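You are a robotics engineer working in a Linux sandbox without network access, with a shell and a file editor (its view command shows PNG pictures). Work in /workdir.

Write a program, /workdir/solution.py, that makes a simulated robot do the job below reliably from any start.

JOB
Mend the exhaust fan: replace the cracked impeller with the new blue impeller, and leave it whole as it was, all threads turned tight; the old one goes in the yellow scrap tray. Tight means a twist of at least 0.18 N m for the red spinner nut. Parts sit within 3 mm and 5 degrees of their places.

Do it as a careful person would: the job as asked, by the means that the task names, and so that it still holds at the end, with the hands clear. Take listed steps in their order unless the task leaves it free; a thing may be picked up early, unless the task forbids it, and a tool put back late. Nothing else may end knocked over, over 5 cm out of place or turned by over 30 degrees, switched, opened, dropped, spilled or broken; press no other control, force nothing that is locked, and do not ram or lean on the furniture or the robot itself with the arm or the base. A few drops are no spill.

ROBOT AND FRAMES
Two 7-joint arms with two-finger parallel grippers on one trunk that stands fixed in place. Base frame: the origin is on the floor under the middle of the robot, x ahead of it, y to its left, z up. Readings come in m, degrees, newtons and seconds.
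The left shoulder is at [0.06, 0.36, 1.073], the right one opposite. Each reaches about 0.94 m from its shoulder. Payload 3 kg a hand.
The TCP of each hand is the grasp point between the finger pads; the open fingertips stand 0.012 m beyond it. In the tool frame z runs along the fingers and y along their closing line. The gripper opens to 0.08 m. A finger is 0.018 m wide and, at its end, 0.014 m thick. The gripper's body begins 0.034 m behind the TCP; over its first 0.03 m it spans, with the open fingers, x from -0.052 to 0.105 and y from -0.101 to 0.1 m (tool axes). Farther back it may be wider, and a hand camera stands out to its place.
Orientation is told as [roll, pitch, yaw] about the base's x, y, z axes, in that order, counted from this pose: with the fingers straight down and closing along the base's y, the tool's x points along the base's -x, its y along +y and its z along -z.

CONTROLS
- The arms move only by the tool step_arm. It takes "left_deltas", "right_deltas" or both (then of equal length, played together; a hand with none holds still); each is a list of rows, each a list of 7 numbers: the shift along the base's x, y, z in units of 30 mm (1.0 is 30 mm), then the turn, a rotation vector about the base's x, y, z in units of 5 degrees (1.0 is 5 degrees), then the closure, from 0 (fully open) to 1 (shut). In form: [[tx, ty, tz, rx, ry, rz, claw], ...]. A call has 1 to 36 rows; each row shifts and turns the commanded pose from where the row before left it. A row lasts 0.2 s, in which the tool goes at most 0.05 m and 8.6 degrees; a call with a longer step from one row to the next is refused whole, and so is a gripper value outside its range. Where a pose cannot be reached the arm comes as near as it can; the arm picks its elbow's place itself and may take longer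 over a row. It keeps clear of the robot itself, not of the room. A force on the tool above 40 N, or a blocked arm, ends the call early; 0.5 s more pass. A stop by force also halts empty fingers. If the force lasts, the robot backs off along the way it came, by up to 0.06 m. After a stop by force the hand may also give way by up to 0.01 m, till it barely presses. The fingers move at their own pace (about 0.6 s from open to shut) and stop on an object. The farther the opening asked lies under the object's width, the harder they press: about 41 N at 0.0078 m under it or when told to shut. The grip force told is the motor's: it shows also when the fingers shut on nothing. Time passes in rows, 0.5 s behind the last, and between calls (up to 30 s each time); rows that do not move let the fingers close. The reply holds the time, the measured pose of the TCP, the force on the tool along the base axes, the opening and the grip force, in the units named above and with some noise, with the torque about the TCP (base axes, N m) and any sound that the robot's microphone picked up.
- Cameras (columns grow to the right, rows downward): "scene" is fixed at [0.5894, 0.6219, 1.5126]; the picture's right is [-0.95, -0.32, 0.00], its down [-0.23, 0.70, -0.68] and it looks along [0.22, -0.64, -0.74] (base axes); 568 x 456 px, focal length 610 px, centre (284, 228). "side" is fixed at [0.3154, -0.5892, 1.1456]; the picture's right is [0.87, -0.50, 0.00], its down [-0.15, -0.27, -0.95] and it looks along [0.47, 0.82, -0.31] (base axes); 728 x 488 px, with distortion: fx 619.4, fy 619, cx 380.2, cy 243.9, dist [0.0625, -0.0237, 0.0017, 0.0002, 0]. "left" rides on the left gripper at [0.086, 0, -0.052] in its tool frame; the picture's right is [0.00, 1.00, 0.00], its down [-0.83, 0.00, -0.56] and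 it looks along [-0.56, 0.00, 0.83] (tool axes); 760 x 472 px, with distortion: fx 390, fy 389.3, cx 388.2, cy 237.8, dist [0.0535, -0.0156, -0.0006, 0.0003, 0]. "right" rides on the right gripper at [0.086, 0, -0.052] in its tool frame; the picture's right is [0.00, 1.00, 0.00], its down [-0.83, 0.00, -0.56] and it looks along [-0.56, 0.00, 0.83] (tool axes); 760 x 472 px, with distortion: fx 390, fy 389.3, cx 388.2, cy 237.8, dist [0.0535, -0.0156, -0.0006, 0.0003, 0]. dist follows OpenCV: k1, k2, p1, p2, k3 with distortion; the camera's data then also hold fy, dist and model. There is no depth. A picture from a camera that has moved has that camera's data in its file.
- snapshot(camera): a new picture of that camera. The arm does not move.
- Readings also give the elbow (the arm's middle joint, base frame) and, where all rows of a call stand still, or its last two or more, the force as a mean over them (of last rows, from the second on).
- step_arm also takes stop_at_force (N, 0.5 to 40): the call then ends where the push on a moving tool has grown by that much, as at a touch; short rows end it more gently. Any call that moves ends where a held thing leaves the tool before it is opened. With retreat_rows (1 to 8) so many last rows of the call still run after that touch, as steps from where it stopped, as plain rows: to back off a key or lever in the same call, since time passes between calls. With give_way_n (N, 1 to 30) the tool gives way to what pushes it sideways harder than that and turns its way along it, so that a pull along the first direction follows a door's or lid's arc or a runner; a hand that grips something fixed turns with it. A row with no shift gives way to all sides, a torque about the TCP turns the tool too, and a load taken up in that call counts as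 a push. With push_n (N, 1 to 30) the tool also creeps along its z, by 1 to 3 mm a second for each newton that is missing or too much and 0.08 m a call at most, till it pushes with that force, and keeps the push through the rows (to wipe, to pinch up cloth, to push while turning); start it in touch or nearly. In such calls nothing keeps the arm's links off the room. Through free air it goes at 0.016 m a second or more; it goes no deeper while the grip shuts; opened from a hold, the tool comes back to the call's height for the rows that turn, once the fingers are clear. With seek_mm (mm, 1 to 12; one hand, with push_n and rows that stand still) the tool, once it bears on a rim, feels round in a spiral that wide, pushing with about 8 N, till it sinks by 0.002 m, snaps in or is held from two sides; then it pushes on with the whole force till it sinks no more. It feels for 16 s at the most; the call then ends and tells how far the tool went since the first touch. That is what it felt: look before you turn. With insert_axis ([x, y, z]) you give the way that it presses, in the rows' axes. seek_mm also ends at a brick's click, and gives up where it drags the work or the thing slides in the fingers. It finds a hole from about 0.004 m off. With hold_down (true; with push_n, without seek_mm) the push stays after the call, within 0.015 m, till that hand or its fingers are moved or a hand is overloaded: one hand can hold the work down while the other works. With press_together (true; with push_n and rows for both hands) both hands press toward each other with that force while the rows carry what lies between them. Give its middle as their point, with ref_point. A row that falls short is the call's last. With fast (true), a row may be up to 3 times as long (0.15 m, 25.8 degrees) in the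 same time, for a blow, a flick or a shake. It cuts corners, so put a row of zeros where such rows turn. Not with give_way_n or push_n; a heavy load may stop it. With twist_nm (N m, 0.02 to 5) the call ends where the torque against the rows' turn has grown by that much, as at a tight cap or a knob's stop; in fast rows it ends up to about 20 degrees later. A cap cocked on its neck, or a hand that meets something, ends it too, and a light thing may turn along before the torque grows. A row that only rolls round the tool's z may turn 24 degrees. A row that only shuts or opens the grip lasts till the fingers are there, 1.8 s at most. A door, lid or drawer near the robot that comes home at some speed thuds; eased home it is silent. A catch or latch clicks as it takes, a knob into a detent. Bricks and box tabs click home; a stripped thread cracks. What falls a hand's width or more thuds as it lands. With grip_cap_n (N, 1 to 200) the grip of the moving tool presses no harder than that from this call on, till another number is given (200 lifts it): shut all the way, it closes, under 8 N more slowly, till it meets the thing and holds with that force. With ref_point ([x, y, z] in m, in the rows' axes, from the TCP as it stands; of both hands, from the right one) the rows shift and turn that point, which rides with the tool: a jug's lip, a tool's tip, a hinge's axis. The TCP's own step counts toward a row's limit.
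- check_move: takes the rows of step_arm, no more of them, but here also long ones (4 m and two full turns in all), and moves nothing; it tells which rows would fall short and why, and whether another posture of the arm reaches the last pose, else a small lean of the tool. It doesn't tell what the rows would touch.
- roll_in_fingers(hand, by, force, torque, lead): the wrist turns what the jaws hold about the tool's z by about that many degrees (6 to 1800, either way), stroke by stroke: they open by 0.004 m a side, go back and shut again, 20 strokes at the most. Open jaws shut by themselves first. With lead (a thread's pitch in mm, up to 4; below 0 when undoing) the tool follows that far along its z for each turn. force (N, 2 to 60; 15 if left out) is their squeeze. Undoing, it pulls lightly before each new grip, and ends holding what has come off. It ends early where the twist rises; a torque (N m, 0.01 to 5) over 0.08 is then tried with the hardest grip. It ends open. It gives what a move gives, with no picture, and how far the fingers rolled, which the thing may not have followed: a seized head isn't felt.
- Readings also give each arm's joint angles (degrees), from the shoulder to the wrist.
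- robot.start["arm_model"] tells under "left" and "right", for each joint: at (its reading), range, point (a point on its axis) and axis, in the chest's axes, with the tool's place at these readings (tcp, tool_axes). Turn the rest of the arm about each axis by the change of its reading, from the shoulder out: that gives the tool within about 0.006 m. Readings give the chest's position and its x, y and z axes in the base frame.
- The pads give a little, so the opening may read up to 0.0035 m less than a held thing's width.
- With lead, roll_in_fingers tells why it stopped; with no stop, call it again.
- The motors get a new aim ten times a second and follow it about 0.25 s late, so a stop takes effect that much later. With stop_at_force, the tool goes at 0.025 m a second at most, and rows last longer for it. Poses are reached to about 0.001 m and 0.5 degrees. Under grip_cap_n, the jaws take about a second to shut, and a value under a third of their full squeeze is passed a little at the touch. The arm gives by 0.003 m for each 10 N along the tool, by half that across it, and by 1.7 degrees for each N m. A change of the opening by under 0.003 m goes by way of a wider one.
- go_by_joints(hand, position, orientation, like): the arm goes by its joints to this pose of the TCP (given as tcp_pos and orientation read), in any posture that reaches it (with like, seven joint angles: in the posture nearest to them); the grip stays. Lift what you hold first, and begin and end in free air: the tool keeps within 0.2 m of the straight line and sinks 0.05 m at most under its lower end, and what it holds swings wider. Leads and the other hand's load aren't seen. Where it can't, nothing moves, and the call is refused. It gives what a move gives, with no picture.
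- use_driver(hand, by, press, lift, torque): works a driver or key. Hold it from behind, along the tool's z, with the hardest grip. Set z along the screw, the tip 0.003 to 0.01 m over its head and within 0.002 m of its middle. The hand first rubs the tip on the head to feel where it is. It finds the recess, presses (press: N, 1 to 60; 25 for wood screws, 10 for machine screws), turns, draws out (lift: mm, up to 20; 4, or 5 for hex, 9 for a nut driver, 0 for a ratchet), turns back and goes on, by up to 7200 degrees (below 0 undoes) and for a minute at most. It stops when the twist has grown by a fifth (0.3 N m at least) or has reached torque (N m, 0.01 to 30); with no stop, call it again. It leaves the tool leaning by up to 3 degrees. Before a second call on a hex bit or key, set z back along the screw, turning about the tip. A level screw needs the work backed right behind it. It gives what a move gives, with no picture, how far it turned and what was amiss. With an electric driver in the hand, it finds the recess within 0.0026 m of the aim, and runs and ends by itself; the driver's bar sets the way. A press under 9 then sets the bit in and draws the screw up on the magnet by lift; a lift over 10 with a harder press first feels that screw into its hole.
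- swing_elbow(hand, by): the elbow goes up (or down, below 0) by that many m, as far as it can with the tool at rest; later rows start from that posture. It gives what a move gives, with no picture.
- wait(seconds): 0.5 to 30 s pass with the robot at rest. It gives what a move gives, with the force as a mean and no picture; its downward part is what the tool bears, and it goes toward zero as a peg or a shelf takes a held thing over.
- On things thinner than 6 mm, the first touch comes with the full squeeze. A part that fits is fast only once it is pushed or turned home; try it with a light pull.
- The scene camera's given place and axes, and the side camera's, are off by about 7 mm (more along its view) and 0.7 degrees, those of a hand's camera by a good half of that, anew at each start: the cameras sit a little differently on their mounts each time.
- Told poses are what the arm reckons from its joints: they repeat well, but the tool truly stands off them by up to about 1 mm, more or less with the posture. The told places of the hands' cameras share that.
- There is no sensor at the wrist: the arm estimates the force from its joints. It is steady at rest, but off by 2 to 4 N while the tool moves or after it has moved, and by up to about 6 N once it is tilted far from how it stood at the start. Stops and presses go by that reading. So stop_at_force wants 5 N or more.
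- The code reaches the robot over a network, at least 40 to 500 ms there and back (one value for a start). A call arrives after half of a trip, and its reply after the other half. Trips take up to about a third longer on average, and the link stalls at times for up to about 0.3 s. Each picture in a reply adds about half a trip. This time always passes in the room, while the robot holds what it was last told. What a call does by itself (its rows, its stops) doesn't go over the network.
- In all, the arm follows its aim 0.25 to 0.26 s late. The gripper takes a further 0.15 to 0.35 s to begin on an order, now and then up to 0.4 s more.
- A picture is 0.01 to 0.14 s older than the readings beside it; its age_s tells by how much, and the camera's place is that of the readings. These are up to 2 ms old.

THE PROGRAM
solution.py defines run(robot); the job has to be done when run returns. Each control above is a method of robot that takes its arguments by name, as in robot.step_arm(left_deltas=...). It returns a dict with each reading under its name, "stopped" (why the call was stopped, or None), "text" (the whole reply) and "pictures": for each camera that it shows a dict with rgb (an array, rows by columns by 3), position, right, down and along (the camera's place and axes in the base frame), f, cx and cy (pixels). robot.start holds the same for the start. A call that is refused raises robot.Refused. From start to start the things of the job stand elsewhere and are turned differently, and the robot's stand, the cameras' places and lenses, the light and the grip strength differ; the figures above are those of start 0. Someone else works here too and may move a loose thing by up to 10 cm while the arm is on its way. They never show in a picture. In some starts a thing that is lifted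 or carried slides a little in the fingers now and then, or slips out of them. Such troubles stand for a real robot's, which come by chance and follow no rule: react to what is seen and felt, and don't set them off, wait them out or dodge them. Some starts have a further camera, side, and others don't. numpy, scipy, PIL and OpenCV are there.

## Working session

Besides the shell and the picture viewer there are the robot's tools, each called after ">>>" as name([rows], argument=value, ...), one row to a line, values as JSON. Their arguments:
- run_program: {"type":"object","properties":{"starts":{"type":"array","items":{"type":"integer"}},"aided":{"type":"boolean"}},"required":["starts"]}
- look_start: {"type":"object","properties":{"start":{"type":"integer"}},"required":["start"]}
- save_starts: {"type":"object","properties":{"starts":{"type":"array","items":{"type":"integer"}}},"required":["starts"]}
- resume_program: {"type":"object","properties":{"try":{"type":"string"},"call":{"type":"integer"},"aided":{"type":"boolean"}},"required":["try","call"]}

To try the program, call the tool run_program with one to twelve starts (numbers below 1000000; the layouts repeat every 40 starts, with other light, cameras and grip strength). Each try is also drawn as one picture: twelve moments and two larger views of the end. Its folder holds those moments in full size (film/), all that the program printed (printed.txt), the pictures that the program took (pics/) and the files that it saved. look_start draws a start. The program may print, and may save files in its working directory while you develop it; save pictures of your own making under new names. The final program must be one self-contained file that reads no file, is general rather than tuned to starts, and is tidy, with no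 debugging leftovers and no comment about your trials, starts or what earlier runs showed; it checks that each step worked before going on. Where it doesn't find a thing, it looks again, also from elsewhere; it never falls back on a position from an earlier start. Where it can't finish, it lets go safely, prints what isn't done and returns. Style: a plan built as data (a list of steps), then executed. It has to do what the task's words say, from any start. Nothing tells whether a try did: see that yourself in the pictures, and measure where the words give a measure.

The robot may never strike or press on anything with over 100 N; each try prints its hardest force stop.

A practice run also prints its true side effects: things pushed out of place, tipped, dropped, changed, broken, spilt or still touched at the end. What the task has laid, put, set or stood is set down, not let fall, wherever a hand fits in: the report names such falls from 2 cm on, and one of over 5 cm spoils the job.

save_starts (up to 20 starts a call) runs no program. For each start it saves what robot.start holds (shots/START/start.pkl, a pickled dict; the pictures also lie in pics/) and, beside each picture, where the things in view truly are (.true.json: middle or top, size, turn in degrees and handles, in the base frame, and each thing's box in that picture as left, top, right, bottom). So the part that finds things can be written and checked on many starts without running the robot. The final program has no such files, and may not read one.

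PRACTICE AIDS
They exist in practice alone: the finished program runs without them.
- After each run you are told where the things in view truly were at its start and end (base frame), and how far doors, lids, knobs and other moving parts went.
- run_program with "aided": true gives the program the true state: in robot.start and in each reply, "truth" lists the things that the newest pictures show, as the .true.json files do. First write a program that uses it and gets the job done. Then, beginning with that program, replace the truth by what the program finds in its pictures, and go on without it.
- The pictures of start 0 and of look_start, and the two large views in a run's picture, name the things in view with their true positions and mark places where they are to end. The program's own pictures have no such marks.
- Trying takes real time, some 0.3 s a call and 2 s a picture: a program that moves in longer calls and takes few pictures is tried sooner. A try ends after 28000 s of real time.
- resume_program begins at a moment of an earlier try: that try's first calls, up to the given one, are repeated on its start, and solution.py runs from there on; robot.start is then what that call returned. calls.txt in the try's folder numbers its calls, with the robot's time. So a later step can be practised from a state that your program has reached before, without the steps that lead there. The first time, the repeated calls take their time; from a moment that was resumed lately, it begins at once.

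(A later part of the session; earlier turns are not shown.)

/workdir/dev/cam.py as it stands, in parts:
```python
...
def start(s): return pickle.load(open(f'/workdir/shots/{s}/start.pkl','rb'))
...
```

View /workdir/z1.png

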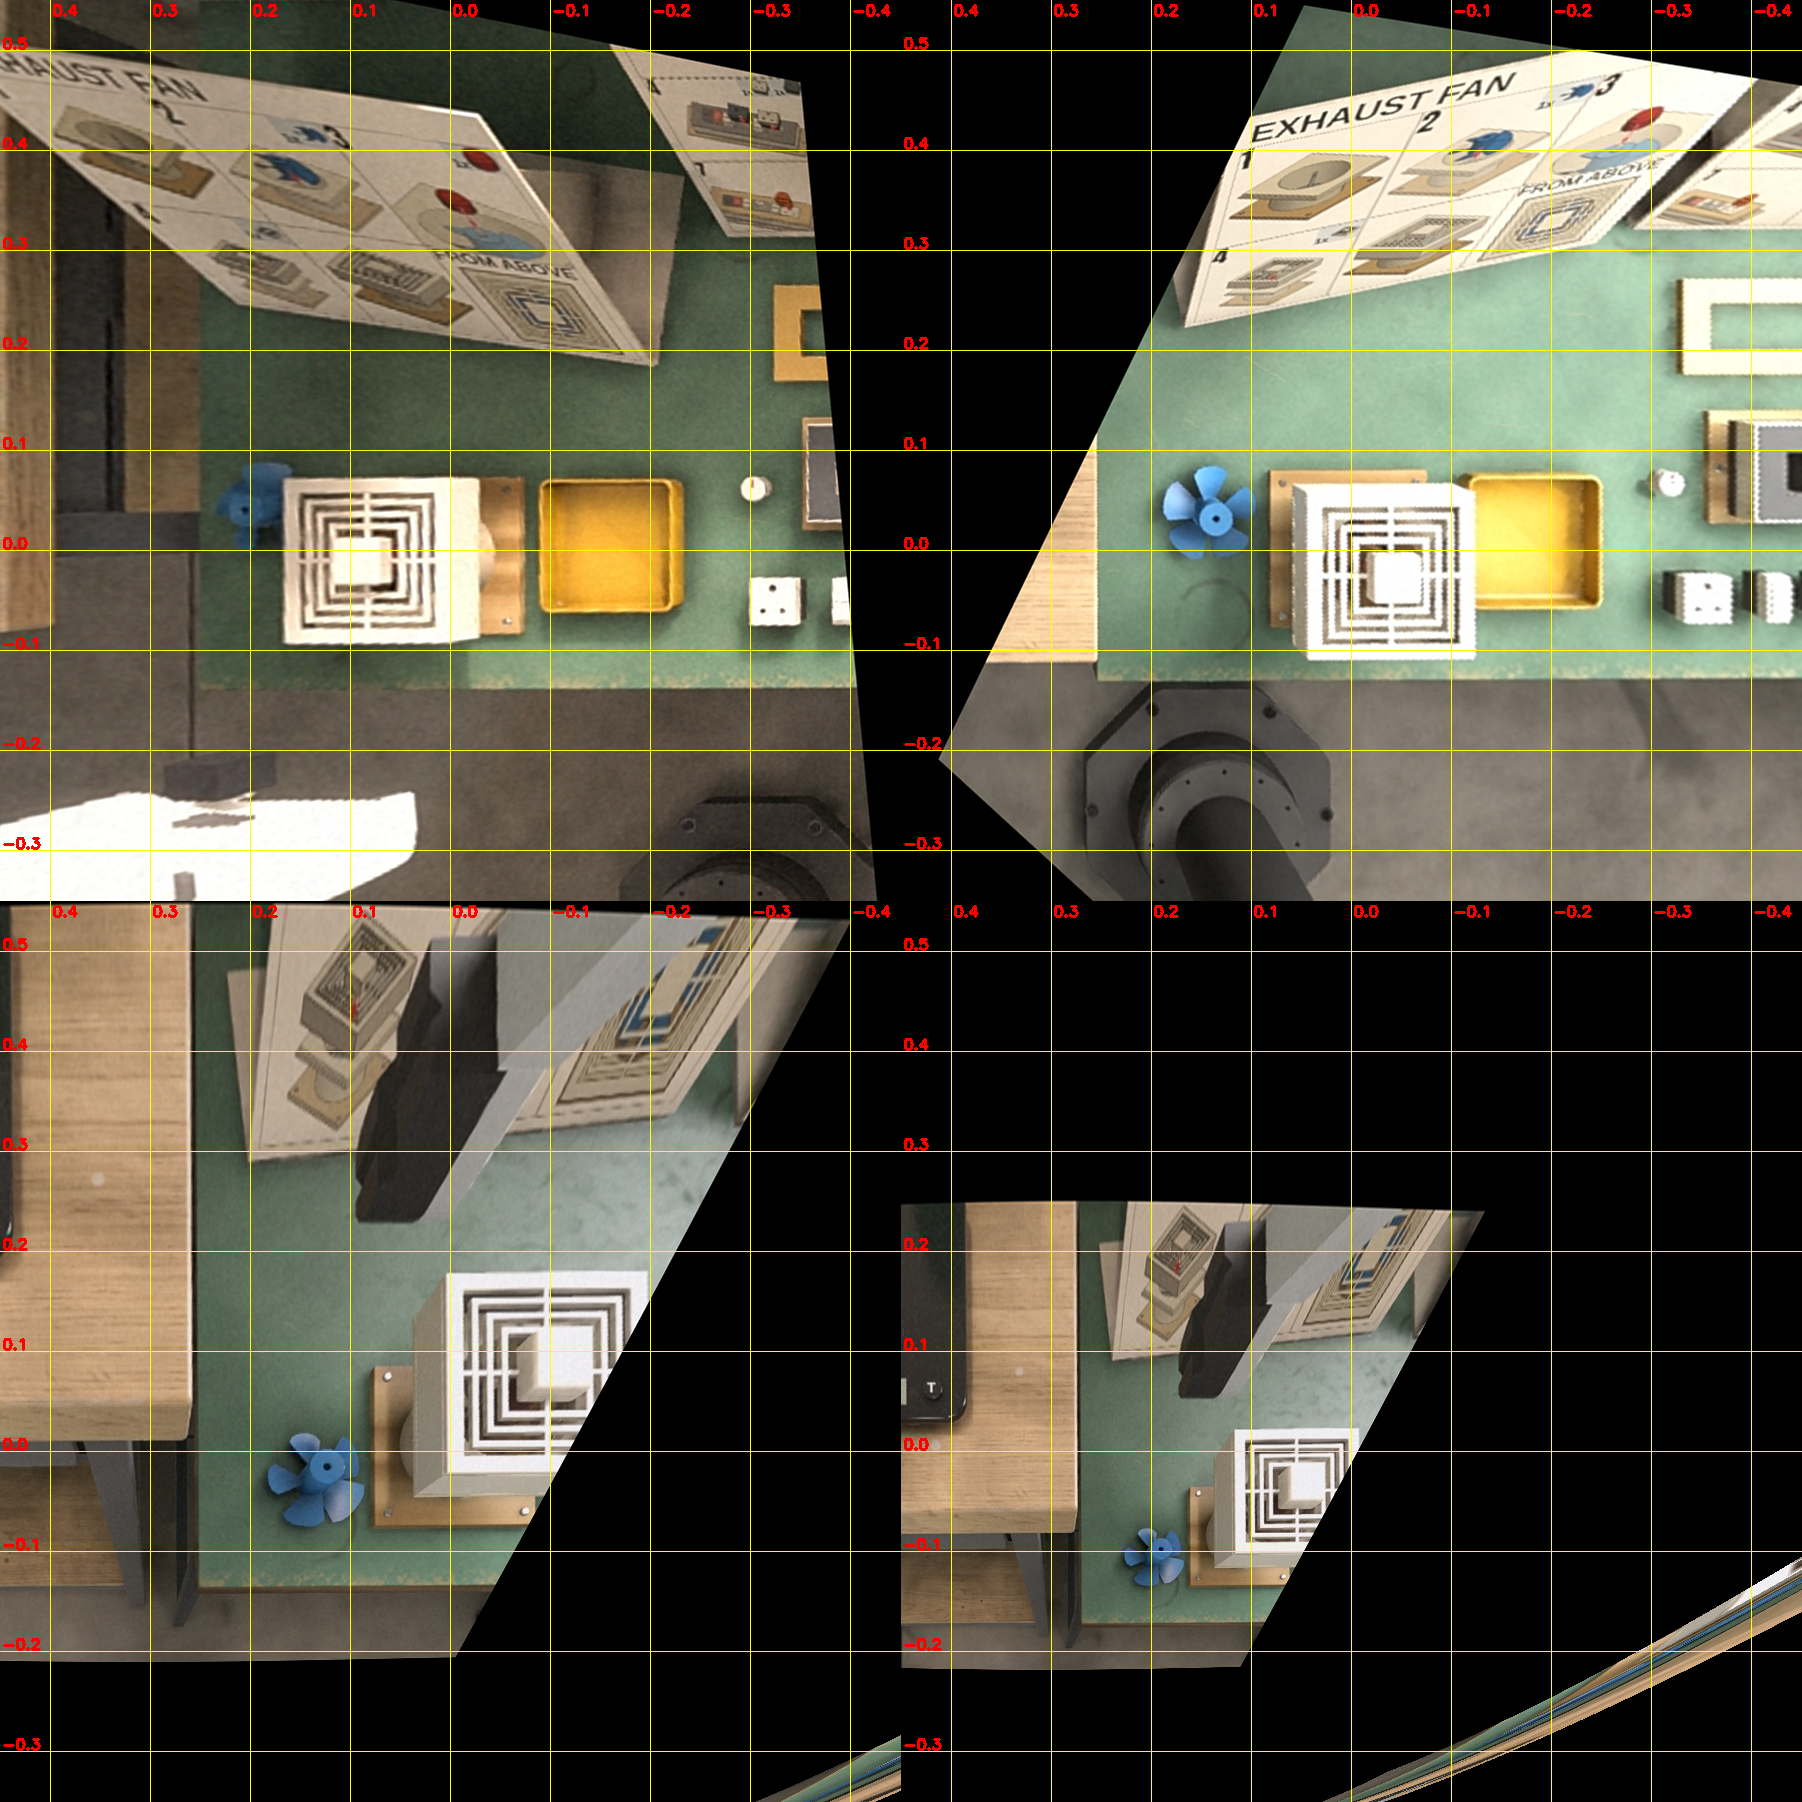

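```bash
cd /workdir; cat > dev/base.py <<'E'
import numpy as np, cv2, pickle
from scipy.spatial.transform import Rotation as Rot
DOWN=np.diag([-1.,1.,-1.])
def ax(yaw=0,pitch=0,roll=0): return Rot.from_euler('xyz',[roll,pitch,yaw],degrees=True).as_matrix()@DOWN
class B:
    def __init__(s,robot):
        s.r=robot; s.last=robot.start; s.claw={h:(0. if robot.start[h+'_finger_gap']>0.075 else 1.) for h in('left','right')}; s.n=0
    def pos(s,h): return np.array(s.last[h+'_tcp_pos'])
    def R(s,h): return Rot.from_euler('xyz',s.last[h+'_orientation'],degrees=True).as_matrix()@DOWN
    def show(s,h,tag=''):
        l=s.last
        extra=[x for x in l['text'].split('\n') if not x.startswith(('left_','right_','chest','t:'))]
        print(tag,h,'t',l['t'],l[h+'_tcp_pos'],l[h+'_orientation'],'F',l[h+'_wrist_force'],'T',l[h+'_torque'],'gap',l[h+'_finger_gap'],l[h+'_finger_force'],'stop',l['stopped'],extra,list(l.get('pictures',{})))
    def call(s,name,h,**k):
        s.last=getattr(s.r,name)(**k); s.show(h,name); return s.last
    def rows(s,h,rows,**k):
        s.last=s.r.step_arm(**{h+'_deltas':[list(map(float,r)) for r in rows]},**k); s.show(h); return s.last
    def go(s,h,p=None,R=None,step=0.03,claw=None,tail=0,**k):
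        if claw is not None: s.claw[h]=claw
        p0=s.pos(h); R0=s.R(h)
        d=np.zeros(3) if p is None else np.asarray(p)-p0
        w=np.zeros(3) if R is None else Rot.from_matrix(R@R0.T).as_rotvec(degrees=True)
        n=int(max(1,np.ceil(np.linalg.norm(d)/step),np.ceil(np.linalg.norm(w)/8)))
        rows=[[*(d/n/.03),*(w/n/5),s.claw[h]]]*n+[[0]*6+[s.claw[h]]]*tail
        for i in range(0,len(rows),36):
            s.rows(h,rows[i:i+36],**k)
            if s.last['stopped']: break
        return s.last
    def by(s,h,d,**k): return s.go(h,s.pos(h)+np.asarray(d),**k)
    def grip(s,h,c,**k):
        s.claw[h]=c; return s.rows(h,[[0]*6+[c]],**k)
    def snap(s,c,name=None):
        r=s.r.snapshot(camera=c); s.n+=1
        name=name or f'p{s.n}'
        pickle.dump(r,open(f'{name}.pkl','wb'))
        return r
    def T(s,r=None):
        return {t['name']:t for t in (r or s.last)['truth']}
E
cat > dev/e1.py <<'E'
def run(robot):
    b=B(robot); print(type(robot.start['truth']), str(robot.start['truth'])[:300])
    f=np.array([0.685,0.01,0]); imp=np.array([0.739,0.179,0])
    b.go('left',f+[-0.08,0.5,1.15],ax(0)); r=b.snap('left','bench'); print(r.keys(), r['text'])
    b.go('left',f+[0.0,0.0,0.98],ax(0)); b.snap('left','g1')
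    b.go('left',f+[0.06,0.0,0.93],ax(0)); b.snap('left','g2')
    b.go('left',f+[0.0,0.0,0.88],ax(0)); b.snap('left','g3')
    b.go('left',f+[0.0,0.0,0.834],ax(0),step=0.01,stop_at_force=8); b.snap('left','g4')
    b.grip('left',1); b.snap('left','g5'); b.snap('side','s1')
    for i in range(6):
        b.by('left',[0,0,0.003],step=0.001)
    b.by('left',[0,0,0.03],step=0.005); b.snap('side','s2'); b.snap('left','g6')
    b.go('left',f+[0.0,0.25,1.0],ax(0))
    b.go('right',f+[0.0,0.0,0.95],ax(0)); b.snap('right','h1')
    b.go('right',f+[0.04,0.0,0.88],ax(0)); b.snap('right','h2')
    b.go('right',f+[0.0,0.0,0.85],ax(0)); b.snap('right','h3'); b.snap('side','s3')
E
cat dev/base.py dev/e1.py > solution.py
```

```text
(no output)
```

>>> run_program(starts=[3], aided=true)

```text
start 3: the program ran to its end; ended at 46 s after 30 calls; force stops 0; side effects: xf grille is still touched; picture: runs/003_start3/film.png
truly, at the start (base frame, m): new blue impeller middle [0.739, 0.179, 0.756], turned -9.0 degrees; red spinner nut middle [0.685, 0.01, 0.815], turned -90.0 degrees; white grille middle [0.685, 0.01, 0.822], turned -90.0 degrees; cracked impeller middle [0.685, 0.008, 0.79], turned -90.0 degrees; scrap top [0.695, -0.165, 0.744], turned -90.0 degrees; kitchen scale tare button middle [0.724, 0.415, 0.899], slid to -0.0 (shut 0.0, open 0.002); white outlet module middle [0.64, -0.33, 0.754], turned -90.0 degrees; yellow scrap tray middle [0.695, -0.165, 0.752], turned -90.0 degrees; kitchen scale middle [0.81, 0.47, 0.889], turned -90.0 degrees; white switch module middle [0.64, -0.399, 0.756], turned -90.0 degrees; speed knob middle [0.75, -0.305, 0.749], turned -90.0 degrees; black fuse module middle [0.64, -0.456, 0.758], turned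 -90.0 degrees
truly, at the end (base frame, m): new blue impeller middle [0.739, 0.179, 0.756], turned -9.0 degrees; red spinner nut middle [0.685, 0.01, 0.815], turned -90.0 degrees; white grille middle [0.684, 0.261, 0.976], turned -90.0 degrees; cracked impeller middle [0.685, 0.008, 0.79], turned -90.0 degrees; scrap top [0.695, -0.165, 0.744], turned -90.0 degrees; kitchen scale tare button middle [0.724, 0.415, 0.899], slid to -0.0 (shut 0.0, open 0.002); yellow scrap tray middle [0.695, -0.165, 0.752], turned -90.0 degrees; kitchen scale middle [0.81, 0.47, 0.889], turned -90.0 degrees; speed knob middle [0.75, -0.305, 0.749], turned -90.0 degrees; exhaust fan leaflet middle [1.046, 0.014, 0.873], turned -80.0 degrees; white outlet module middle [0.64, -0.33, 0.754], turned -90.0 degrees; green mug middle [1.032, 0.424, 0.945], turned -160.0 degrees; white switch module middle [0.64, -0.399, 0.756], turned -90.0 degrees
truly, parts that move: kitchen scale tare button slides from 0 (shut) to 2 (open) mm: -0 at the start, -0 to -0 on the way, -0 at the end
d): the force on the tool changed by as much as was asked; the commanded pose now lies on the row's line, as far along as the tool got"] []
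 left t 18.8 [0.6858, 0.0097, 0.8454] [-0.3, 0.2, -0.1] F [-1.6, -1.9, -0.5] T [-0.18, -0.37, 0.04] gap 0.0413 42.2 stop None ["left joints allow a turn about the tool's z of: [260.0, -110.0]"] []
 left t 21.6 [0.6858, 0.0097, 0.8454] [-0.3, 0.2, -0.1] F [-1.6, -3.4, -4.4] T [0.03, -0.19, 0.09] gap 0.0413 42.3 stop None ["left joints allow a turn about the tool's z of: [260.0, -110.0]"] []
 left t 23.4 [0.6863, 0.0107, 0.8512] [-0.3, 0.2, -0.1] F [-0.1, 1.3, -1.4] T [-0.26, -0.06, 0.02] gap 0.0413 41.8 stop None ["left joints allow a turn about the tool's z of: [260.0, -110.0]", 'heard: pop'] []
 left t 25.2 [0.6862, 0.0106, 0.8551] [-0.3, 0.2, -0.1] F [-0.3, 0.8, -1.7] T [-0.33, -0.02, -0.05] gap 0.0413 41.4 stop None ["left joints allow a turn about the tool's z of: [260.0, -110.0]"] []
 left t 27.0 [0.6862, 0.0106, 0.8581] [-0.3, 0.2, -0.1] F [-1.4, -0.4, -1.4] T [-0.19, -0.18, -0.08] gap 0.0413 41.9 stop None ["left joints allow a turn about the tool's z of: [260.0, -110.0]"] []
 left t 28.7 [0.6861, 0.0107, 0.8612] [-0.3, 0.2, -0.1] F [-1.2, -0.3, -1.9] T [-0.16, -0.15, -0.12] gap 0.0413 41.6 stop None ["left joints allow a turn about the tool's z of: [260.0, -110.0]"] []
 left t 30.6 [0.6861, 0.0106, 0.8645] [-0.3, 0.2, -0.1] F [-1.1, 0.0, -2.8] T [-0.18, -0.15, -0.14] gap 0.0413 41.4 stop None ["left joints allow a turn about the tool's z of: [260.0, -110.0]"] []
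 left t 32.9 [0.6856, 0.01, 0.8952] [-0.3, 0.2, -0.1] F [0.1, 0.1, -3.5] T [-0.13, -0.17, 0.07] gap 0.0413 41.0 stop None ["left joints allow a turn about the tool's z of: [260.0, -100.0]"] []
 left t 37.2 [0.6843, 0.2604, 0.9991] [0.0, -0.1, -0.1] F [-0.6, 0.1, -1.8] T [-0.09, -0.14, 0.01] gap 0.0413 41.0 stop None ["left joints allow a turn about the tool's z of: [250.0, -110.0]"] []
 right t 40.4 [0.6843, 0.0101, 0.9504] [-0.1, 0.1, 0.0] F [-1.2, 0.4, -0.2] T [-0.13, 0.0, -0.01] gap 0.08 0.1 stop None ["right joints allow a turn about the tool's z of: [90.0, -260.0]"] []
 right t 42.7 [0.7256, 0.0105, 0.8795] [0.0, 0.1, 0.0] F [-1.3, 1.5, -1.2] T [-0.27, -0.18, -0.09] gap 0.08 0.1 stop None ["right joints allow a turn about the tool's z of: [100.0, -260.0]"] []
 right t 44.8 [0.6845, 0.0103, 0.85] [0.0, -0.2, 0.0] F [-0.5, 1.3, -0.3] T [-0.11, 0.02, -0.02] gap 0.08 0.0 stop None ["right joints allow a turn about the tool's z of: [110.0, -260.0]"] []
```

```bash
cd /workdir; ls runs/003_start3 runs/003_start3/*/ ; head -c 3500 runs/003_start3/printed.txt; head -12 runs/003_start3/calls.txt | cut -c1-250
```

```text
runs/003_start3:
bench.pkl
calls.txt
film
film.png
g1.pkl
g2.pkl
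g3.pkl
g4.pkl
g5.pkl
g6.pkl
h1.pkl
h2.pkl
h3.pkl
pics
printed.txt
s1.pkl
s2.pkl
s3.pkl
solution.py

runs/003_start3/film/:
00_0s.png
01_8s.png
02_8s.png
03_16s.png
04_22s.png
05_27s.png
06_27s.png
07_33s.png
08_40s.png
09_46s.png
10_46s.png
11_46s.png

runs/003_start3/pics/:
000_left.json
000_left.png
000_right.json
000_right.png
000_scene.json
000_scene.png
000_side.json
000_side.png
002_left.json
002_left.png
005_left.json
005_left.png
007_left.json
007_left.png
009_left.json
009_left.png
012_left.json
012_left.png
014_left.json
014_left.png
015_side.json
015_side.png
026_side.json
026_side.png
027_left.json
027_left.png
031_right.json
031_right.png
033_right.json
033_right.png
035_right.json
035_right.png
036_side.json
036_side.png
<class 'list'> [{'name': 'new blue impeller', 'centre': [0.739, 0.179, 0.756], 'size': [0.089, 0.093, 0.032], 'yaw': -9.0, 'tilt': 0, 'foot_top_z': [0.74, 0.772]}, {'name': 'red spinner nut', 'centre': [0.685, 0.01, 0.815], 'size': [0.026, 0.026, 0.019], 'yaw': -90.0, 'tilt': 0, 'foot_top_z': [0.806, 0.825]}, {'na
 left t 2.8 [0.6058, 0.5108, 1.1499] [-0.1, 0.1, -0.1] F [-1.5, -1.0, -1.1] T [-0.01, -0.34, -0.09] gap 0.08 0.0 stop None ["left joints allow a turn about the tool's z of: [190.0, -130.0]"] []
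dict_keys(['stopped', 'text', 'taken', 'truth', 'pictures']) taken
 left t 7.9 [0.6847, 0.0105, 0.9813] [0.2, -0.1, 0.5] F [-0.4, 0.3, -1.1] T [-0.03, -0.2, 0.16] gap 0.08 0.0 stop None ["left joints allow a turn about the tool's z of: [260.0, -90.0]"] []
 left t 10.1 [0.7449, 0.0088, 0.9303] [0.1, -0.1, -0.1] F [-0.9, -0.2, -1.2] T [-0.15, -0.19, 0.02] gap 0.08 0.0 stop None ["left joints allow a turn about the tool's z of: [250.0, -100.0]"] []
 left t 12.3 [0.6842, 0.0095, 0.8791] [0.1, -0.3, 0.0] F [-1.5, -1.6, -0.4] T [0.19, -0.09, 0.06] gap 0.08 0.1 stop None ["left joints allow a turn about the tool's z of: [260.0, -110.0]"] []
 left t 15.7 [0.6858, 0.0106, 0.8453] [-0.2, 0.1, -0.1] F [-0.9, -0.2, -0.2] T [0.0, -0.08, 0.13] gap 0.08 0.0 stop stopped in row 5 (left hand): the force on the tool changed by as much as was asked; the commanded pose now lies on the row's line, as far along as the tool got ["left joints allow a turn about the tool's z of: [260.0, -110.0]", "stopped in row 5 (left hand): the force on the tool changed by as much as was asked; the commanded pose now lies on the row's line, as far along as the tool got"] []
 left t 18.8 [0.6858, 0.0097, 0.8454] [-0.3, 0.2, -0.1] F [-1.6, -1.9, -0.5] T [-0.18, -0.37, 0.04] gap 0.0413 42.2 stop None ["left joints allow a turn about the tool's z of: [260.0, -110.0]"] []
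 left t 21.6 [0.6858, 0.0097, 0.8454] [-0.3, 0.2, -0.1] F [-1.6, -3.4, -4.4] T [0.03, -0.19, 0.09] gap 0.0413 42.3 stop None ["left joints allow a turn about the tool's z of: [260.0, -110.0]"] []
 left t 23.4 [0.6863, 0.0107, 0.8512] [-0.3, 0.2, -0.1] F [-0.1, 1.3, -1.4] T [-0.26, -0.06, 0.02] gap 0.0413 41.8 stop None ["left joints allow a turn about the tool's z of: [260.0, -110.0]", 'heard: pop'] []
 left t 25.2 [0.6862, 0.0106, 0.8551] [-0.3, 0.2, -0.1] F [-0.3, 0.8, -1.7] T [-0.33, -0.02, -0.05] gap 0.0413 41.4 stop None ["left joints allow a turn about the tool's z of: [260.0, -110.0]"] []
 left t 27.0 [0.6862, 0.0106, 0.8581] [-0.3, 0.2, -0.1] F [-1.4, -0.4, -1.4] T [-0.19, -0.18, -0.08] gap 0.0413 41.9 stop None ["left joints allow a turn about the tool's z of: [260.0, -110.0]"] []
 left t 28.7 [0.6861, 0.0107, 0.8612] [-0.3, 0.2, -0.1] F [-1.2, -0.3, -1.9] T [-0.16, -0.15, -0.12] gap 0.0413 41.6 stop None ["left joints allow a turn about the tool's z of: [260.0, -110.0]"] []
 left t 30.6 [0.6861, 0.0106, 0.8645] [-0.3, 0.2, -0.1] F [-1.1, 0.0, -2.8] T [-0.18, -0.15, -0.14] gap 0.0413 41.4 stop None ["left joints allow a turn about the tool's z of: [260.0, -110.0]"] []
 left t 32.9 [0.6856, 0.01, 0.8952] [-0.3, 0.2, -0.1] F [0.1, 0.1, -3.5] T [-0.13, -0.17, 0.07] gap 0.0413 41.0 stop None ["left joints allow a turn about the tool's z of: [260.0, -100.0]"] []
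 left t 37.2 [0.6843, 0.2604, 0.9991] [0.0, -0.1, -0.1] F [-0.6, 0.1, -1.8] T [-0.09, -0.14, 0.01] gap 0.0413 41.0 stop None ["left joints allow a turn about the tool's z of: [250.0, -110.0]"] []
 right t 40.4 [0.6843, 0.0101, 0.9504] [-0.1, 0.1, 0.01 2.8 s step_arm
2 3.2 s snapshot
3 7.9 s step_arm
4 8.3 s snapshot
5 10.1 s step_arm
6 10.6 s snapshot
7 12.3 s step_arm
8 12.8 s snapshot
9 15.7 s step_arm
10 16.1 s snapshot
11 18.8 s step_arm
12 19.1 s snapshot
```

View /workdir/runs/003_start3/film.png

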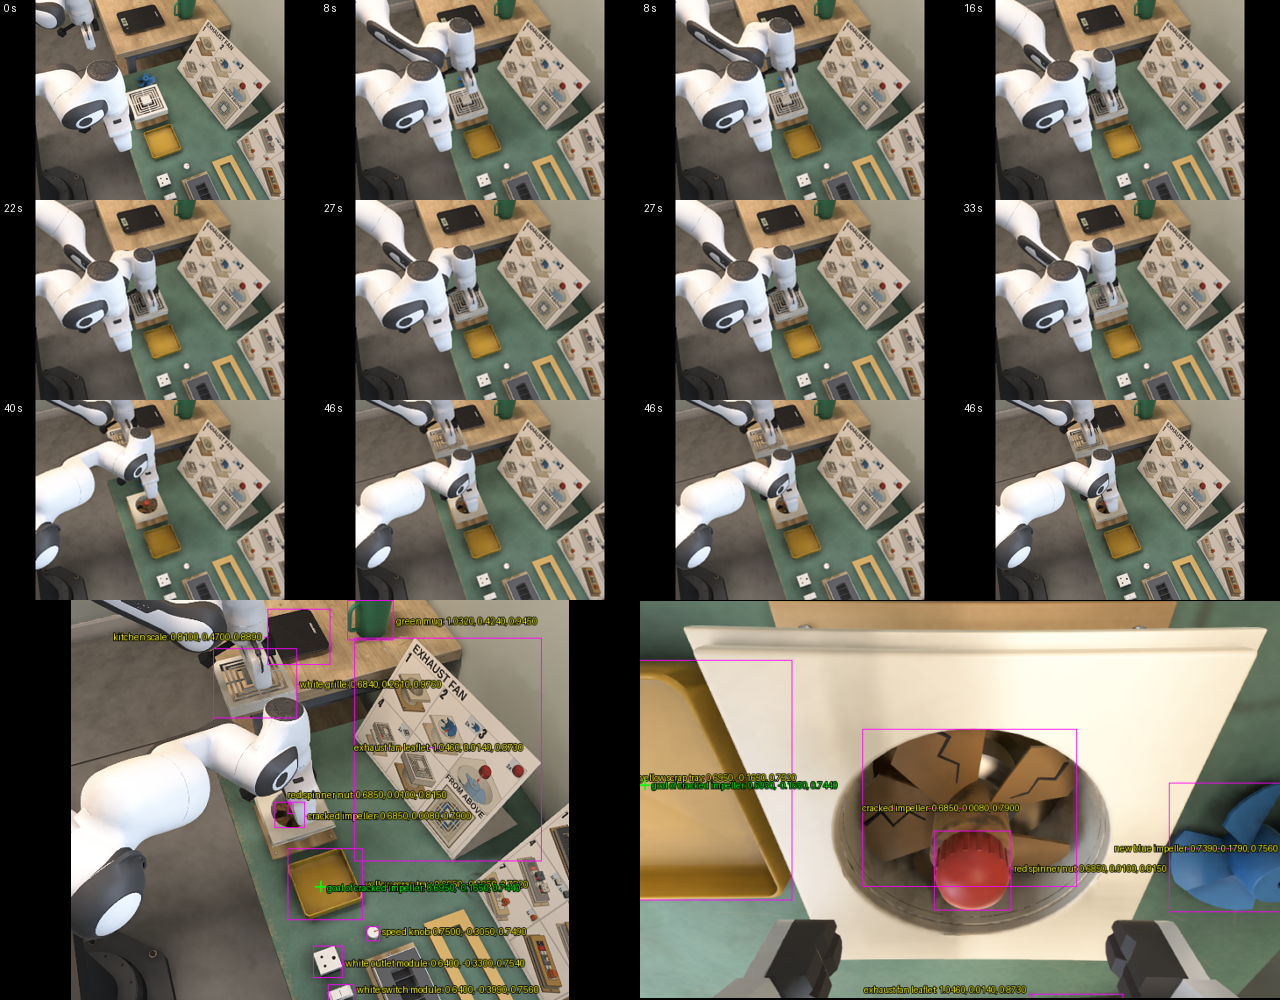

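```bash
cd /workdir; cat > dev/m.py <<'E'
import sys,cv2,numpy as np
# usage: m.py out cols scale files...
out,cols,k=sys.argv[1],int(sys.argv[2]),float(sys.argv[3])
ims=[]
for f in sys.argv[4:]:
    im=cv2.imread(f); im=cv2.resize(im,None,fx=k,fy=k,interpolation=cv2.INTER_AREA if k<1 else cv2.INTER_CUBIC)
    cv2.putText(im,f.split('/')[-1][:-4],(4,16),0,.5,(0,255,255),1); ims.append(im)
H=max(i.shape[0] for i in ims); W=max(i.shape[1] for i in ims)
rows=(len(ims)+cols-1)//cols
c=np.zeros((rows*H,cols*W,3),np.uint8)
for n,i in enumerate(ims): c[n//cols*H:n//cols*H+i.shape[0],n%cols*W:n%cols*W+i.shape[1]]=i
cv2.imwrite(out,c)
E
cd runs/003_start3/pics; python3 ../../../dev/m.py ../../../z1.png 2 1 002_left.png 005_left.png 007_left.png 014_left.png 026_side.png 031_right.png 033_right.png 035_right.png
```

```text
(no output)
```

View /workdir/z1.png

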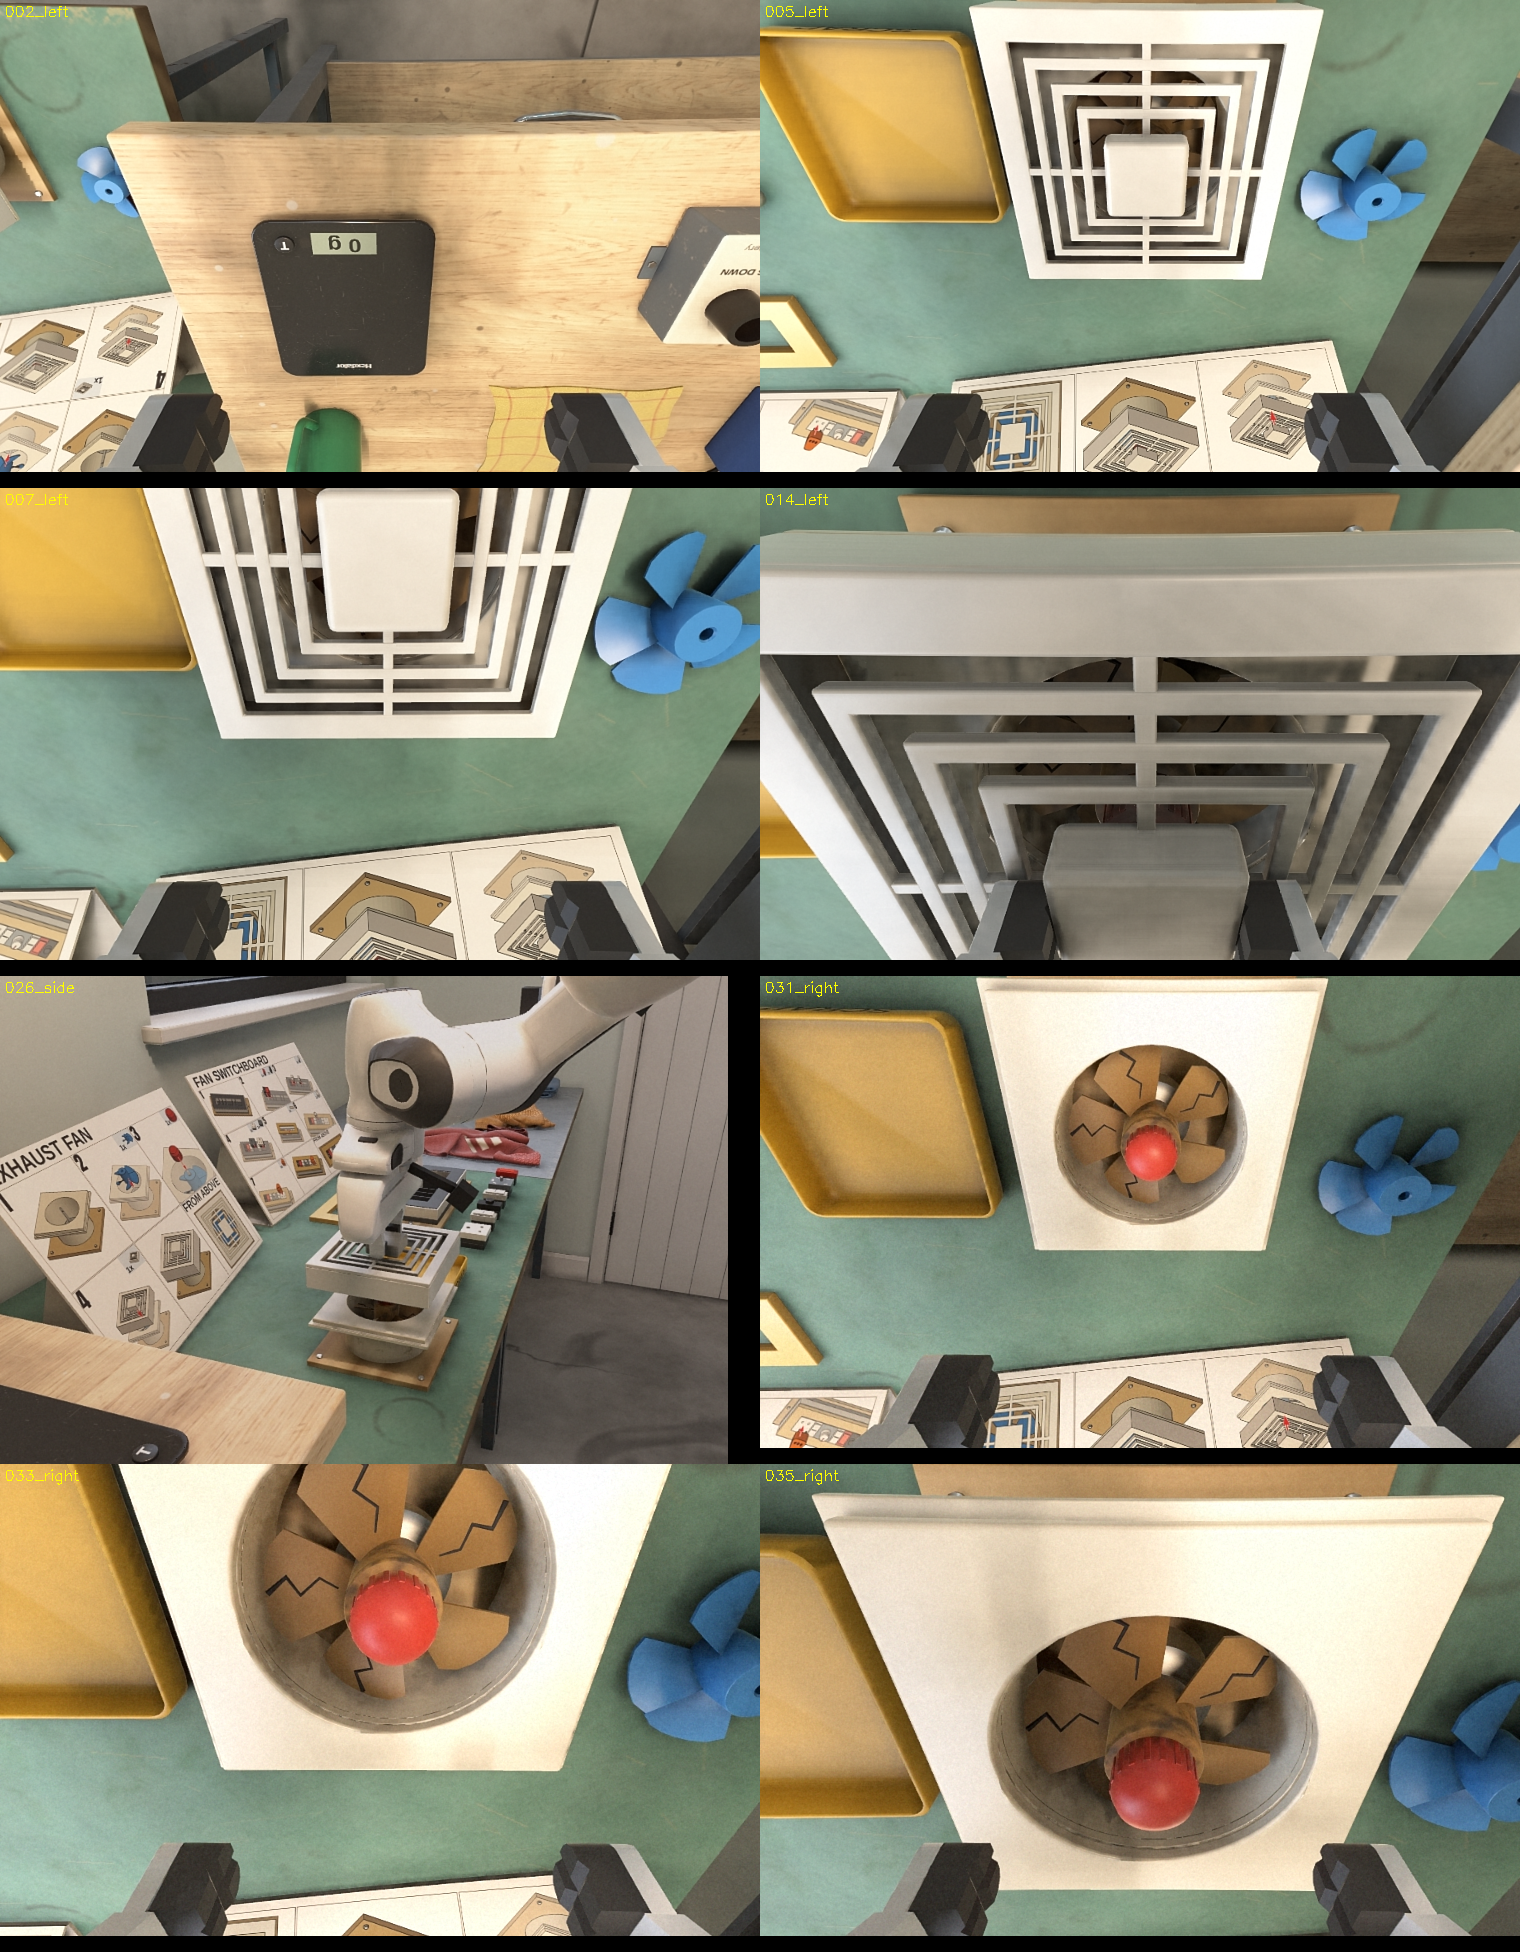

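```bash
cd /workdir; cat > dev/e2.py <<'E'
def tr(b,cam='right',name=None):
    r=b.snap(cam,name)
    for t in r['truth']:
        if any(k in t['name'] for k in('nut','impeller','grille')): print('   ',t['name'],t['centre'],t['yaw'],t['tilt'],t['foot_top_z'])
def run(robot):
    b=B(robot); b.claw['left']=1
    f=np.array([0.685,0.01,0])
    b.grip('right',0.45)
    b.go('right',f+[0.0,0.0,0.8195],ax(0),step=0.01); b.go('right',f+[0.0,0.0,0.8195],ax(0))
    b.grip('right',1); tr(b)
    b.go('right',None,ax(5),twist_nm=0.4); 
    b.go('right',None,ax(10),twist_nm=0.4); 
    b.go('right',None,ax(20),twist_nm=0.4); 
    b.go('right',None,ax(60),twist_nm=0.4); tr(b)
E
cat dev/base.py dev/e2.py > solution.py; sed -i "s/extra=\[x for x in l\['text'\].split('\\\\n') if not x.startswith(('left_','right_','chest','t:'))\]/extra=[x for x in l['text'].split('\\\\n') if not x.startswith(('left_','right_','chest','t:','left joints','right joints','stopped in'))]/" dev/base.py; cat dev/base.py dev/e2.py > solution.py; grep extra= solution.py
```

```text
        extra=[x for x in l['text'].split('\n') if not x.startswith(('left_','right_','chest','t:','left joints','right joints','stopped in'))]
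```

>>> resume_program(try="runs/003_start3", call=28, aided=true)

```text
start 3: the program ran to its end; ended at 59 s after 10 calls; force stops 0; side effects: xf spinner is still touched; xf grille is still touched; picture: runs/004_start3/film.png
truly, at the start (base frame, m): new blue impeller middle [0.739, 0.179, 0.756], turned -9.0 degrees; red spinner nut middle [0.685, 0.01, 0.815], turned -90.0 degrees; white grille middle [0.685, 0.01, 0.822], turned -90.0 degrees; cracked impeller middle [0.685, 0.008, 0.79], turned -90.0 degrees; scrap top [0.695, -0.165, 0.744], turned -90.0 degrees; kitchen scale tare button middle [0.724, 0.415, 0.899], slid to -0.0 (shut 0.0, open 0.002); white outlet module middle [0.64, -0.33, 0.754], turned -90.0 degrees; yellow scrap tray middle [0.695, -0.165, 0.752], turned -90.0 degrees; kitchen scale middle [0.81, 0.47, 0.889], turned -90.0 degrees; white switch module middle [0.64, -0.399, 0.756], turned -90.0 degrees; speed knob middle [0.75, -0.305, 0.749], turned -90.0 degrees; black fuse module middle [0.64, -0.456, 0.758], turned -90.0 degrees
truly, at the end (base frame, m): new blue impeller middle [0.739, 0.179, 0.756], turned -9.0 degrees; red spinner nut middle [0.685, 0.01, 0.816], turned -30.0 degrees; white grille middle [0.684, 0.261, 0.976], turned -90.0 degrees; cracked impeller middle [0.685, 0.008, 0.79], turned -86.0 degrees; scrap top [0.695, -0.165, 0.744], turned -90.0 degrees; kitchen scale tare button middle [0.724, 0.415, 0.899], slid to -0.0 (shut 0.0, open 0.002); yellow scrap tray middle [0.695, -0.165, 0.752], turned -90.0 degrees; kitchen scale middle [0.81, 0.47, 0.889], turned -90.0 degrees; speed knob middle [0.75, -0.305, 0.749], turned -90.0 degrees; white outlet module middle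 [0.64, -0.33, 0.754], turned -90.0 degrees; exhaust fan leaflet middle [1.046, 0.014, 0.873], turned -80.0 degrees; green mug middle [1.032, 0.424, 0.945], turned -160.0 degrees; white switch module middle [0.64, -0.399, 0.756], turned -90.0 degrees
truly, parts that move: kitchen scale tare button slides from 0 (shut) to 2 (open) mm: -0 at the start, -0 to -0 on the way, -0 at the end
 right t 46.3 [0.6845, 0.01, 0.8499] [0.0, -0.2, 0.0] F [-0.9, 0.7, -0.7] T [0.01, -0.09, 0.02] gap 0.0442 0.0 stop None [] []
 right t 48.0 [0.6847, 0.0102, 0.8197] [0.0, -0.1, 0.0] F [0.3, 0.9, 0.7] T [-0.04, 0.09, -0.01] gap 0.0442 0.0 stop None [] []
 right t 49.2 [0.6848, 0.0101, 0.82] [0.0, -0.2, 0.0] F [-0.2, 1.4, 0.8] T [-0.13, 0.07, -0.01] gap 0.0442 0.1 stop None [] []
 right t 51.2 [0.686, 0.0099, 0.819] [0.1, 0.2, 0.0] F [0.7, 0.2, 0.9] T [0.09, -0.06, -0.11] gap 0.025 43.5 stop None [] []
    new blue impeller [0.739, 0.179, 0.756] -9.0 0 [0.74, 0.772]
    red spinner nut [0.685, 0.01, 0.815] -90.0 0 [0.806, 0.825]
    white grille [0.684, 0.261, 0.976] -90.0 0 [0.953, 0.999]
    cracked impeller [0.685, 0.008, 0.79] -90.0 0 [0.774, 0.806]
 right t 53.2 [0.6859, 0.01, 0.819] [0.1, -0.1, 4.6] F [0.7, 0.0, 0.8] T [-0.22, 0.17, -0.09] gap 0.025 44.0 stop None [] []
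 right t 54.3 [0.6859, 0.01, 0.819] [-0.2, -0.1, 10.2] F [-0.5, 0.1, 0.9] T [-0.15, -0.06, -0.04] gap 0.025 43.8 stop None [] []
 right t 55.6 [0.6859, 0.0101, 0.819] [-0.1, 0.2, 20.0] F [0.5, 0.9, -0.5] T [-0.15, 0.16, -0.21] gap 0.025 44.2 stop None [] []
 right t 57.7 [0.6855, 0.0104, 0.8192] [-0.1, -0.2, 60.4] F [2.7, 4.8, -0.5] T [-0.18, 0.0, -0.04] gap 0.025 44.0 stop None [] []
    new blue impeller [0.739, 0.179, 0.756] -9.0 0 [0.74, 0.772]
    red spinner nut [0.685, 0.01, 0.816] -30.0 0 [0.806, 0.825]
    white grille [0.684, 0.261, 0.976] -90.0 0 [0.953, 0.999]
    cracked impeller [0.685, 0.008, 0.79] -86.0 0 [0.774, 0.806]
```

```bash
cd /workdir; cat >> dev/base.py <<'E'
def tr(b,cam='right',name=None):
    r=b.snap(cam,name)
    for t in r['truth']:
        if any(k in t['name'] for k in('nut','impeller','grille')): print('   ',t['name'],t['centre'],t['yaw'],t['tilt'],t['foot_top_z'])
    return r
E
cat > dev/e2.py <<'E'
def run(robot):
    b=B(robot); b.claw['left']=1
    f=np.array([0.685,0.01,0])
    b.grip('right',0.55)
    b.go('right',f+[0.0,0.0,0.8195],ax(0))
    for i in range(6):
        b.call('roll_in_fingers','right',hand='right',by=-360,lead=-1.5,force=20); tr(b)
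        if b.last['right_finger_force']>5: break
E
cat dev/base.py dev/e2.py > solution.py; cat runs/004_start3/calls.txt | tail -3
```

```text
36 55.6 s step_arm
37 57.7 s step_arm
38 58.1 s snapshot
```

>>> resume_program(try="runs/004_start3", call=38, aided=true)

```text
start 3: the program ran to its end; ended at 265 s after 14 calls; force stops 0; side effects: xf grille is still touched; picture: runs/005_start3/film.png
truly, at the start (base frame, m): new blue impeller middle [0.739, 0.179, 0.756], turned -9.0 degrees; red spinner nut middle [0.685, 0.01, 0.815], turned -90.0 degrees; white grille middle [0.685, 0.01, 0.822], turned -90.0 degrees; cracked impeller middle [0.685, 0.008, 0.79], turned -90.0 degrees; scrap top [0.695, -0.165, 0.744], turned -90.0 degrees; kitchen scale tare button middle [0.724, 0.415, 0.899], slid to -0.0 (shut 0.0, open 0.002); white outlet module middle [0.64, -0.33, 0.754], turned -90.0 degrees; yellow scrap tray middle [0.695, -0.165, 0.752], turned -90.0 degrees; kitchen scale middle [0.81, 0.47, 0.889], turned -90.0 degrees; white switch module middle [0.64, -0.399, 0.756], turned -90.0 degrees; speed knob middle [0.75, -0.305, 0.749], turned -90.0 degrees; black fuse module middle [0.64, -0.456, 0.758], turned -90.0 degrees
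truly, at the end (base frame, m): new blue impeller middle [0.739, 0.179, 0.756], turned -9.0 degrees; red spinner nut middle [0.685, 0.01, 0.821], turned -35.0 degrees; white grille middle [0.684, 0.261, 0.976], turned -90.0 degrees; cracked impeller middle [0.685, 0.008, 0.79], turned -86.0 degrees; scrap top [0.695, -0.165, 0.744], turned -90.0 degrees; kitchen scale tare button middle [0.724, 0.415, 0.899], slid to -0.0 (shut 0.0, open 0.002); yellow scrap tray middle [0.695, -0.165, 0.752], turned -90.0 degrees; kitchen scale middle [0.81, 0.47, 0.889], turned -90.0 degrees; speed knob middle [0.75, -0.305, 0.749], turned -90.0 degrees; white outlet module middle [0.64, -0.33, 0.754], turned -90.0 degrees; exhaust fan leaflet middle [1.046, 0.014, 0.873], turned -80.0 degrees; green mug middle [1.032, 0.424, 0.945], turned -160.0 degrees; white switch module middle [0.64, -0.399, 0.756], turned -90.0 degrees
truly, parts that move: kitchen scale tare button slides from 0 (shut) to 2 (open) mm: -0 at the start, -0 to -0 on the way, -0 at the end
fingers rolled: -360.0', 'strokes: 3'] []
    new blue impeller [0.739, 0.179, 0.756] -9.0 0 [0.74, 0.772]
    red spinner nut [0.685, 0.01, 0.817] -30.0 0 [0.807, 0.826]
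    white grille [0.684, 0.261, 0.976] -90.0 0 [0.954, 0.999]
    cracked impeller [0.685, 0.008, 0.79] -86.0 0 [0.774, 0.806]
roll_in_fingers right t 123.0 [0.6849, 0.0099, 0.8207] [0.0, 0.3, -179.7] F [0.3, 0.3, -1.2] T [-0.11, 0.04, -0.01] gap 0.0406 0.0 stop None ['fingers rolled: -360.0', 'strokes: 3'] []
    new blue impeller [0.739, 0.179, 0.756] -9.0 0 [0.74, 0.772]
    red spinner nut [0.685, 0.01, 0.818] -30.0 0 [0.808, 0.827]
    white grille [0.684, 0.261, 0.976] -90.0 0 [0.954, 0.999]
    cracked impeller [0.685, 0.008, 0.79] -86.0 0 [0.774, 0.806]
roll_in_fingers right t 158.9 [0.6846, 0.0098, 0.8222] [-0.6, 0.6, 179.9] F [1.8, 1.4, -1.6] T [-0.15, 0.12, -0.02] gap 0.0406 0.1 stop None ['fingers rolled: -360.0', 'strokes: 3'] []
    new blue impeller [0.739, 0.179, 0.756] -9.0 0 [0.74, 0.772]
    red spinner nut [0.685, 0.01, 0.819] -30.0 0 [0.809, 0.828]
    white grille [0.684, 0.261, 0.976] -90.0 0 [0.954, 0.999]
    cracked impeller [0.685, 0.008, 0.79] -86.0 0 [0.774, 0.806]
roll_in_fingers right t 194.6 [0.685, 0.0098, 0.8234] [-1.2, 0.6, -179.8] F [-0.6, 0.4, -0.8] T [-0.11, 0.01, -0.16] gap 0.0406 0.1 stop None ['fingers rolled: -360.0', 'strokes: 3'] []
    new blue impeller [0.739, 0.179, 0.756] -9.0 0 [0.74, 0.772]
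    red spinner nut [0.685, 0.01, 0.82] -30.0 0 [0.81, 0.829]
    white grille [0.684, 0.261, 0.976] -90.0 0 [0.954, 0.999]
    cracked impeller [0.685, 0.008, 0.79] -86.0 0 [0.774, 0.806]
roll_in_fingers right t 229.8 [0.6852, 0.0097, 0.8249] [-1.3, 0.7, -179.8] F [0.5, 1.5, -0.4] T [-0.11, 0.1, -0.06] gap 0.0406 0.0 stop None ['fingers rolled: -360.0', 'strokes: 3'] []
    new blue impeller [0.739, 0.179, 0.756] -9.0 0 [0.74, 0.772]
    red spinner nut [0.685, 0.01, 0.821] -31.0 0 [0.811, 0.83]
    white grille [0.684, 0.261, 0.976] -90.0 0 [0.954, 0.999]
    cracked impeller [0.685, 0.008, 0.79] -86.0 0 [0.774, 0.806]
roll_in_fingers right t 264.7 [0.6847, 0.0095, 0.8262] [-1.4, 1.0, -179.5] F [0.2, 0.8, 0.1] T [-0.11, 0.09, 0.11] gap 0.0406 0.0 stop None ['fingers rolled: -360.0', 'strokes: 3'] []
    new blue impeller [0.739, 0.179, 0.756] -9.0 0 [0.74, 0.772]
    red spinner nut [0.685, 0.01, 0.821] -35.0 0 [0.812, 0.831]
    white grille [0.684, 0.261, 0.976] -90.0 0 [0.954, 0.999]
    cracked impeller [0.685, 0.008, 0.79] -86.0 0 [0.774, 0.806]
```

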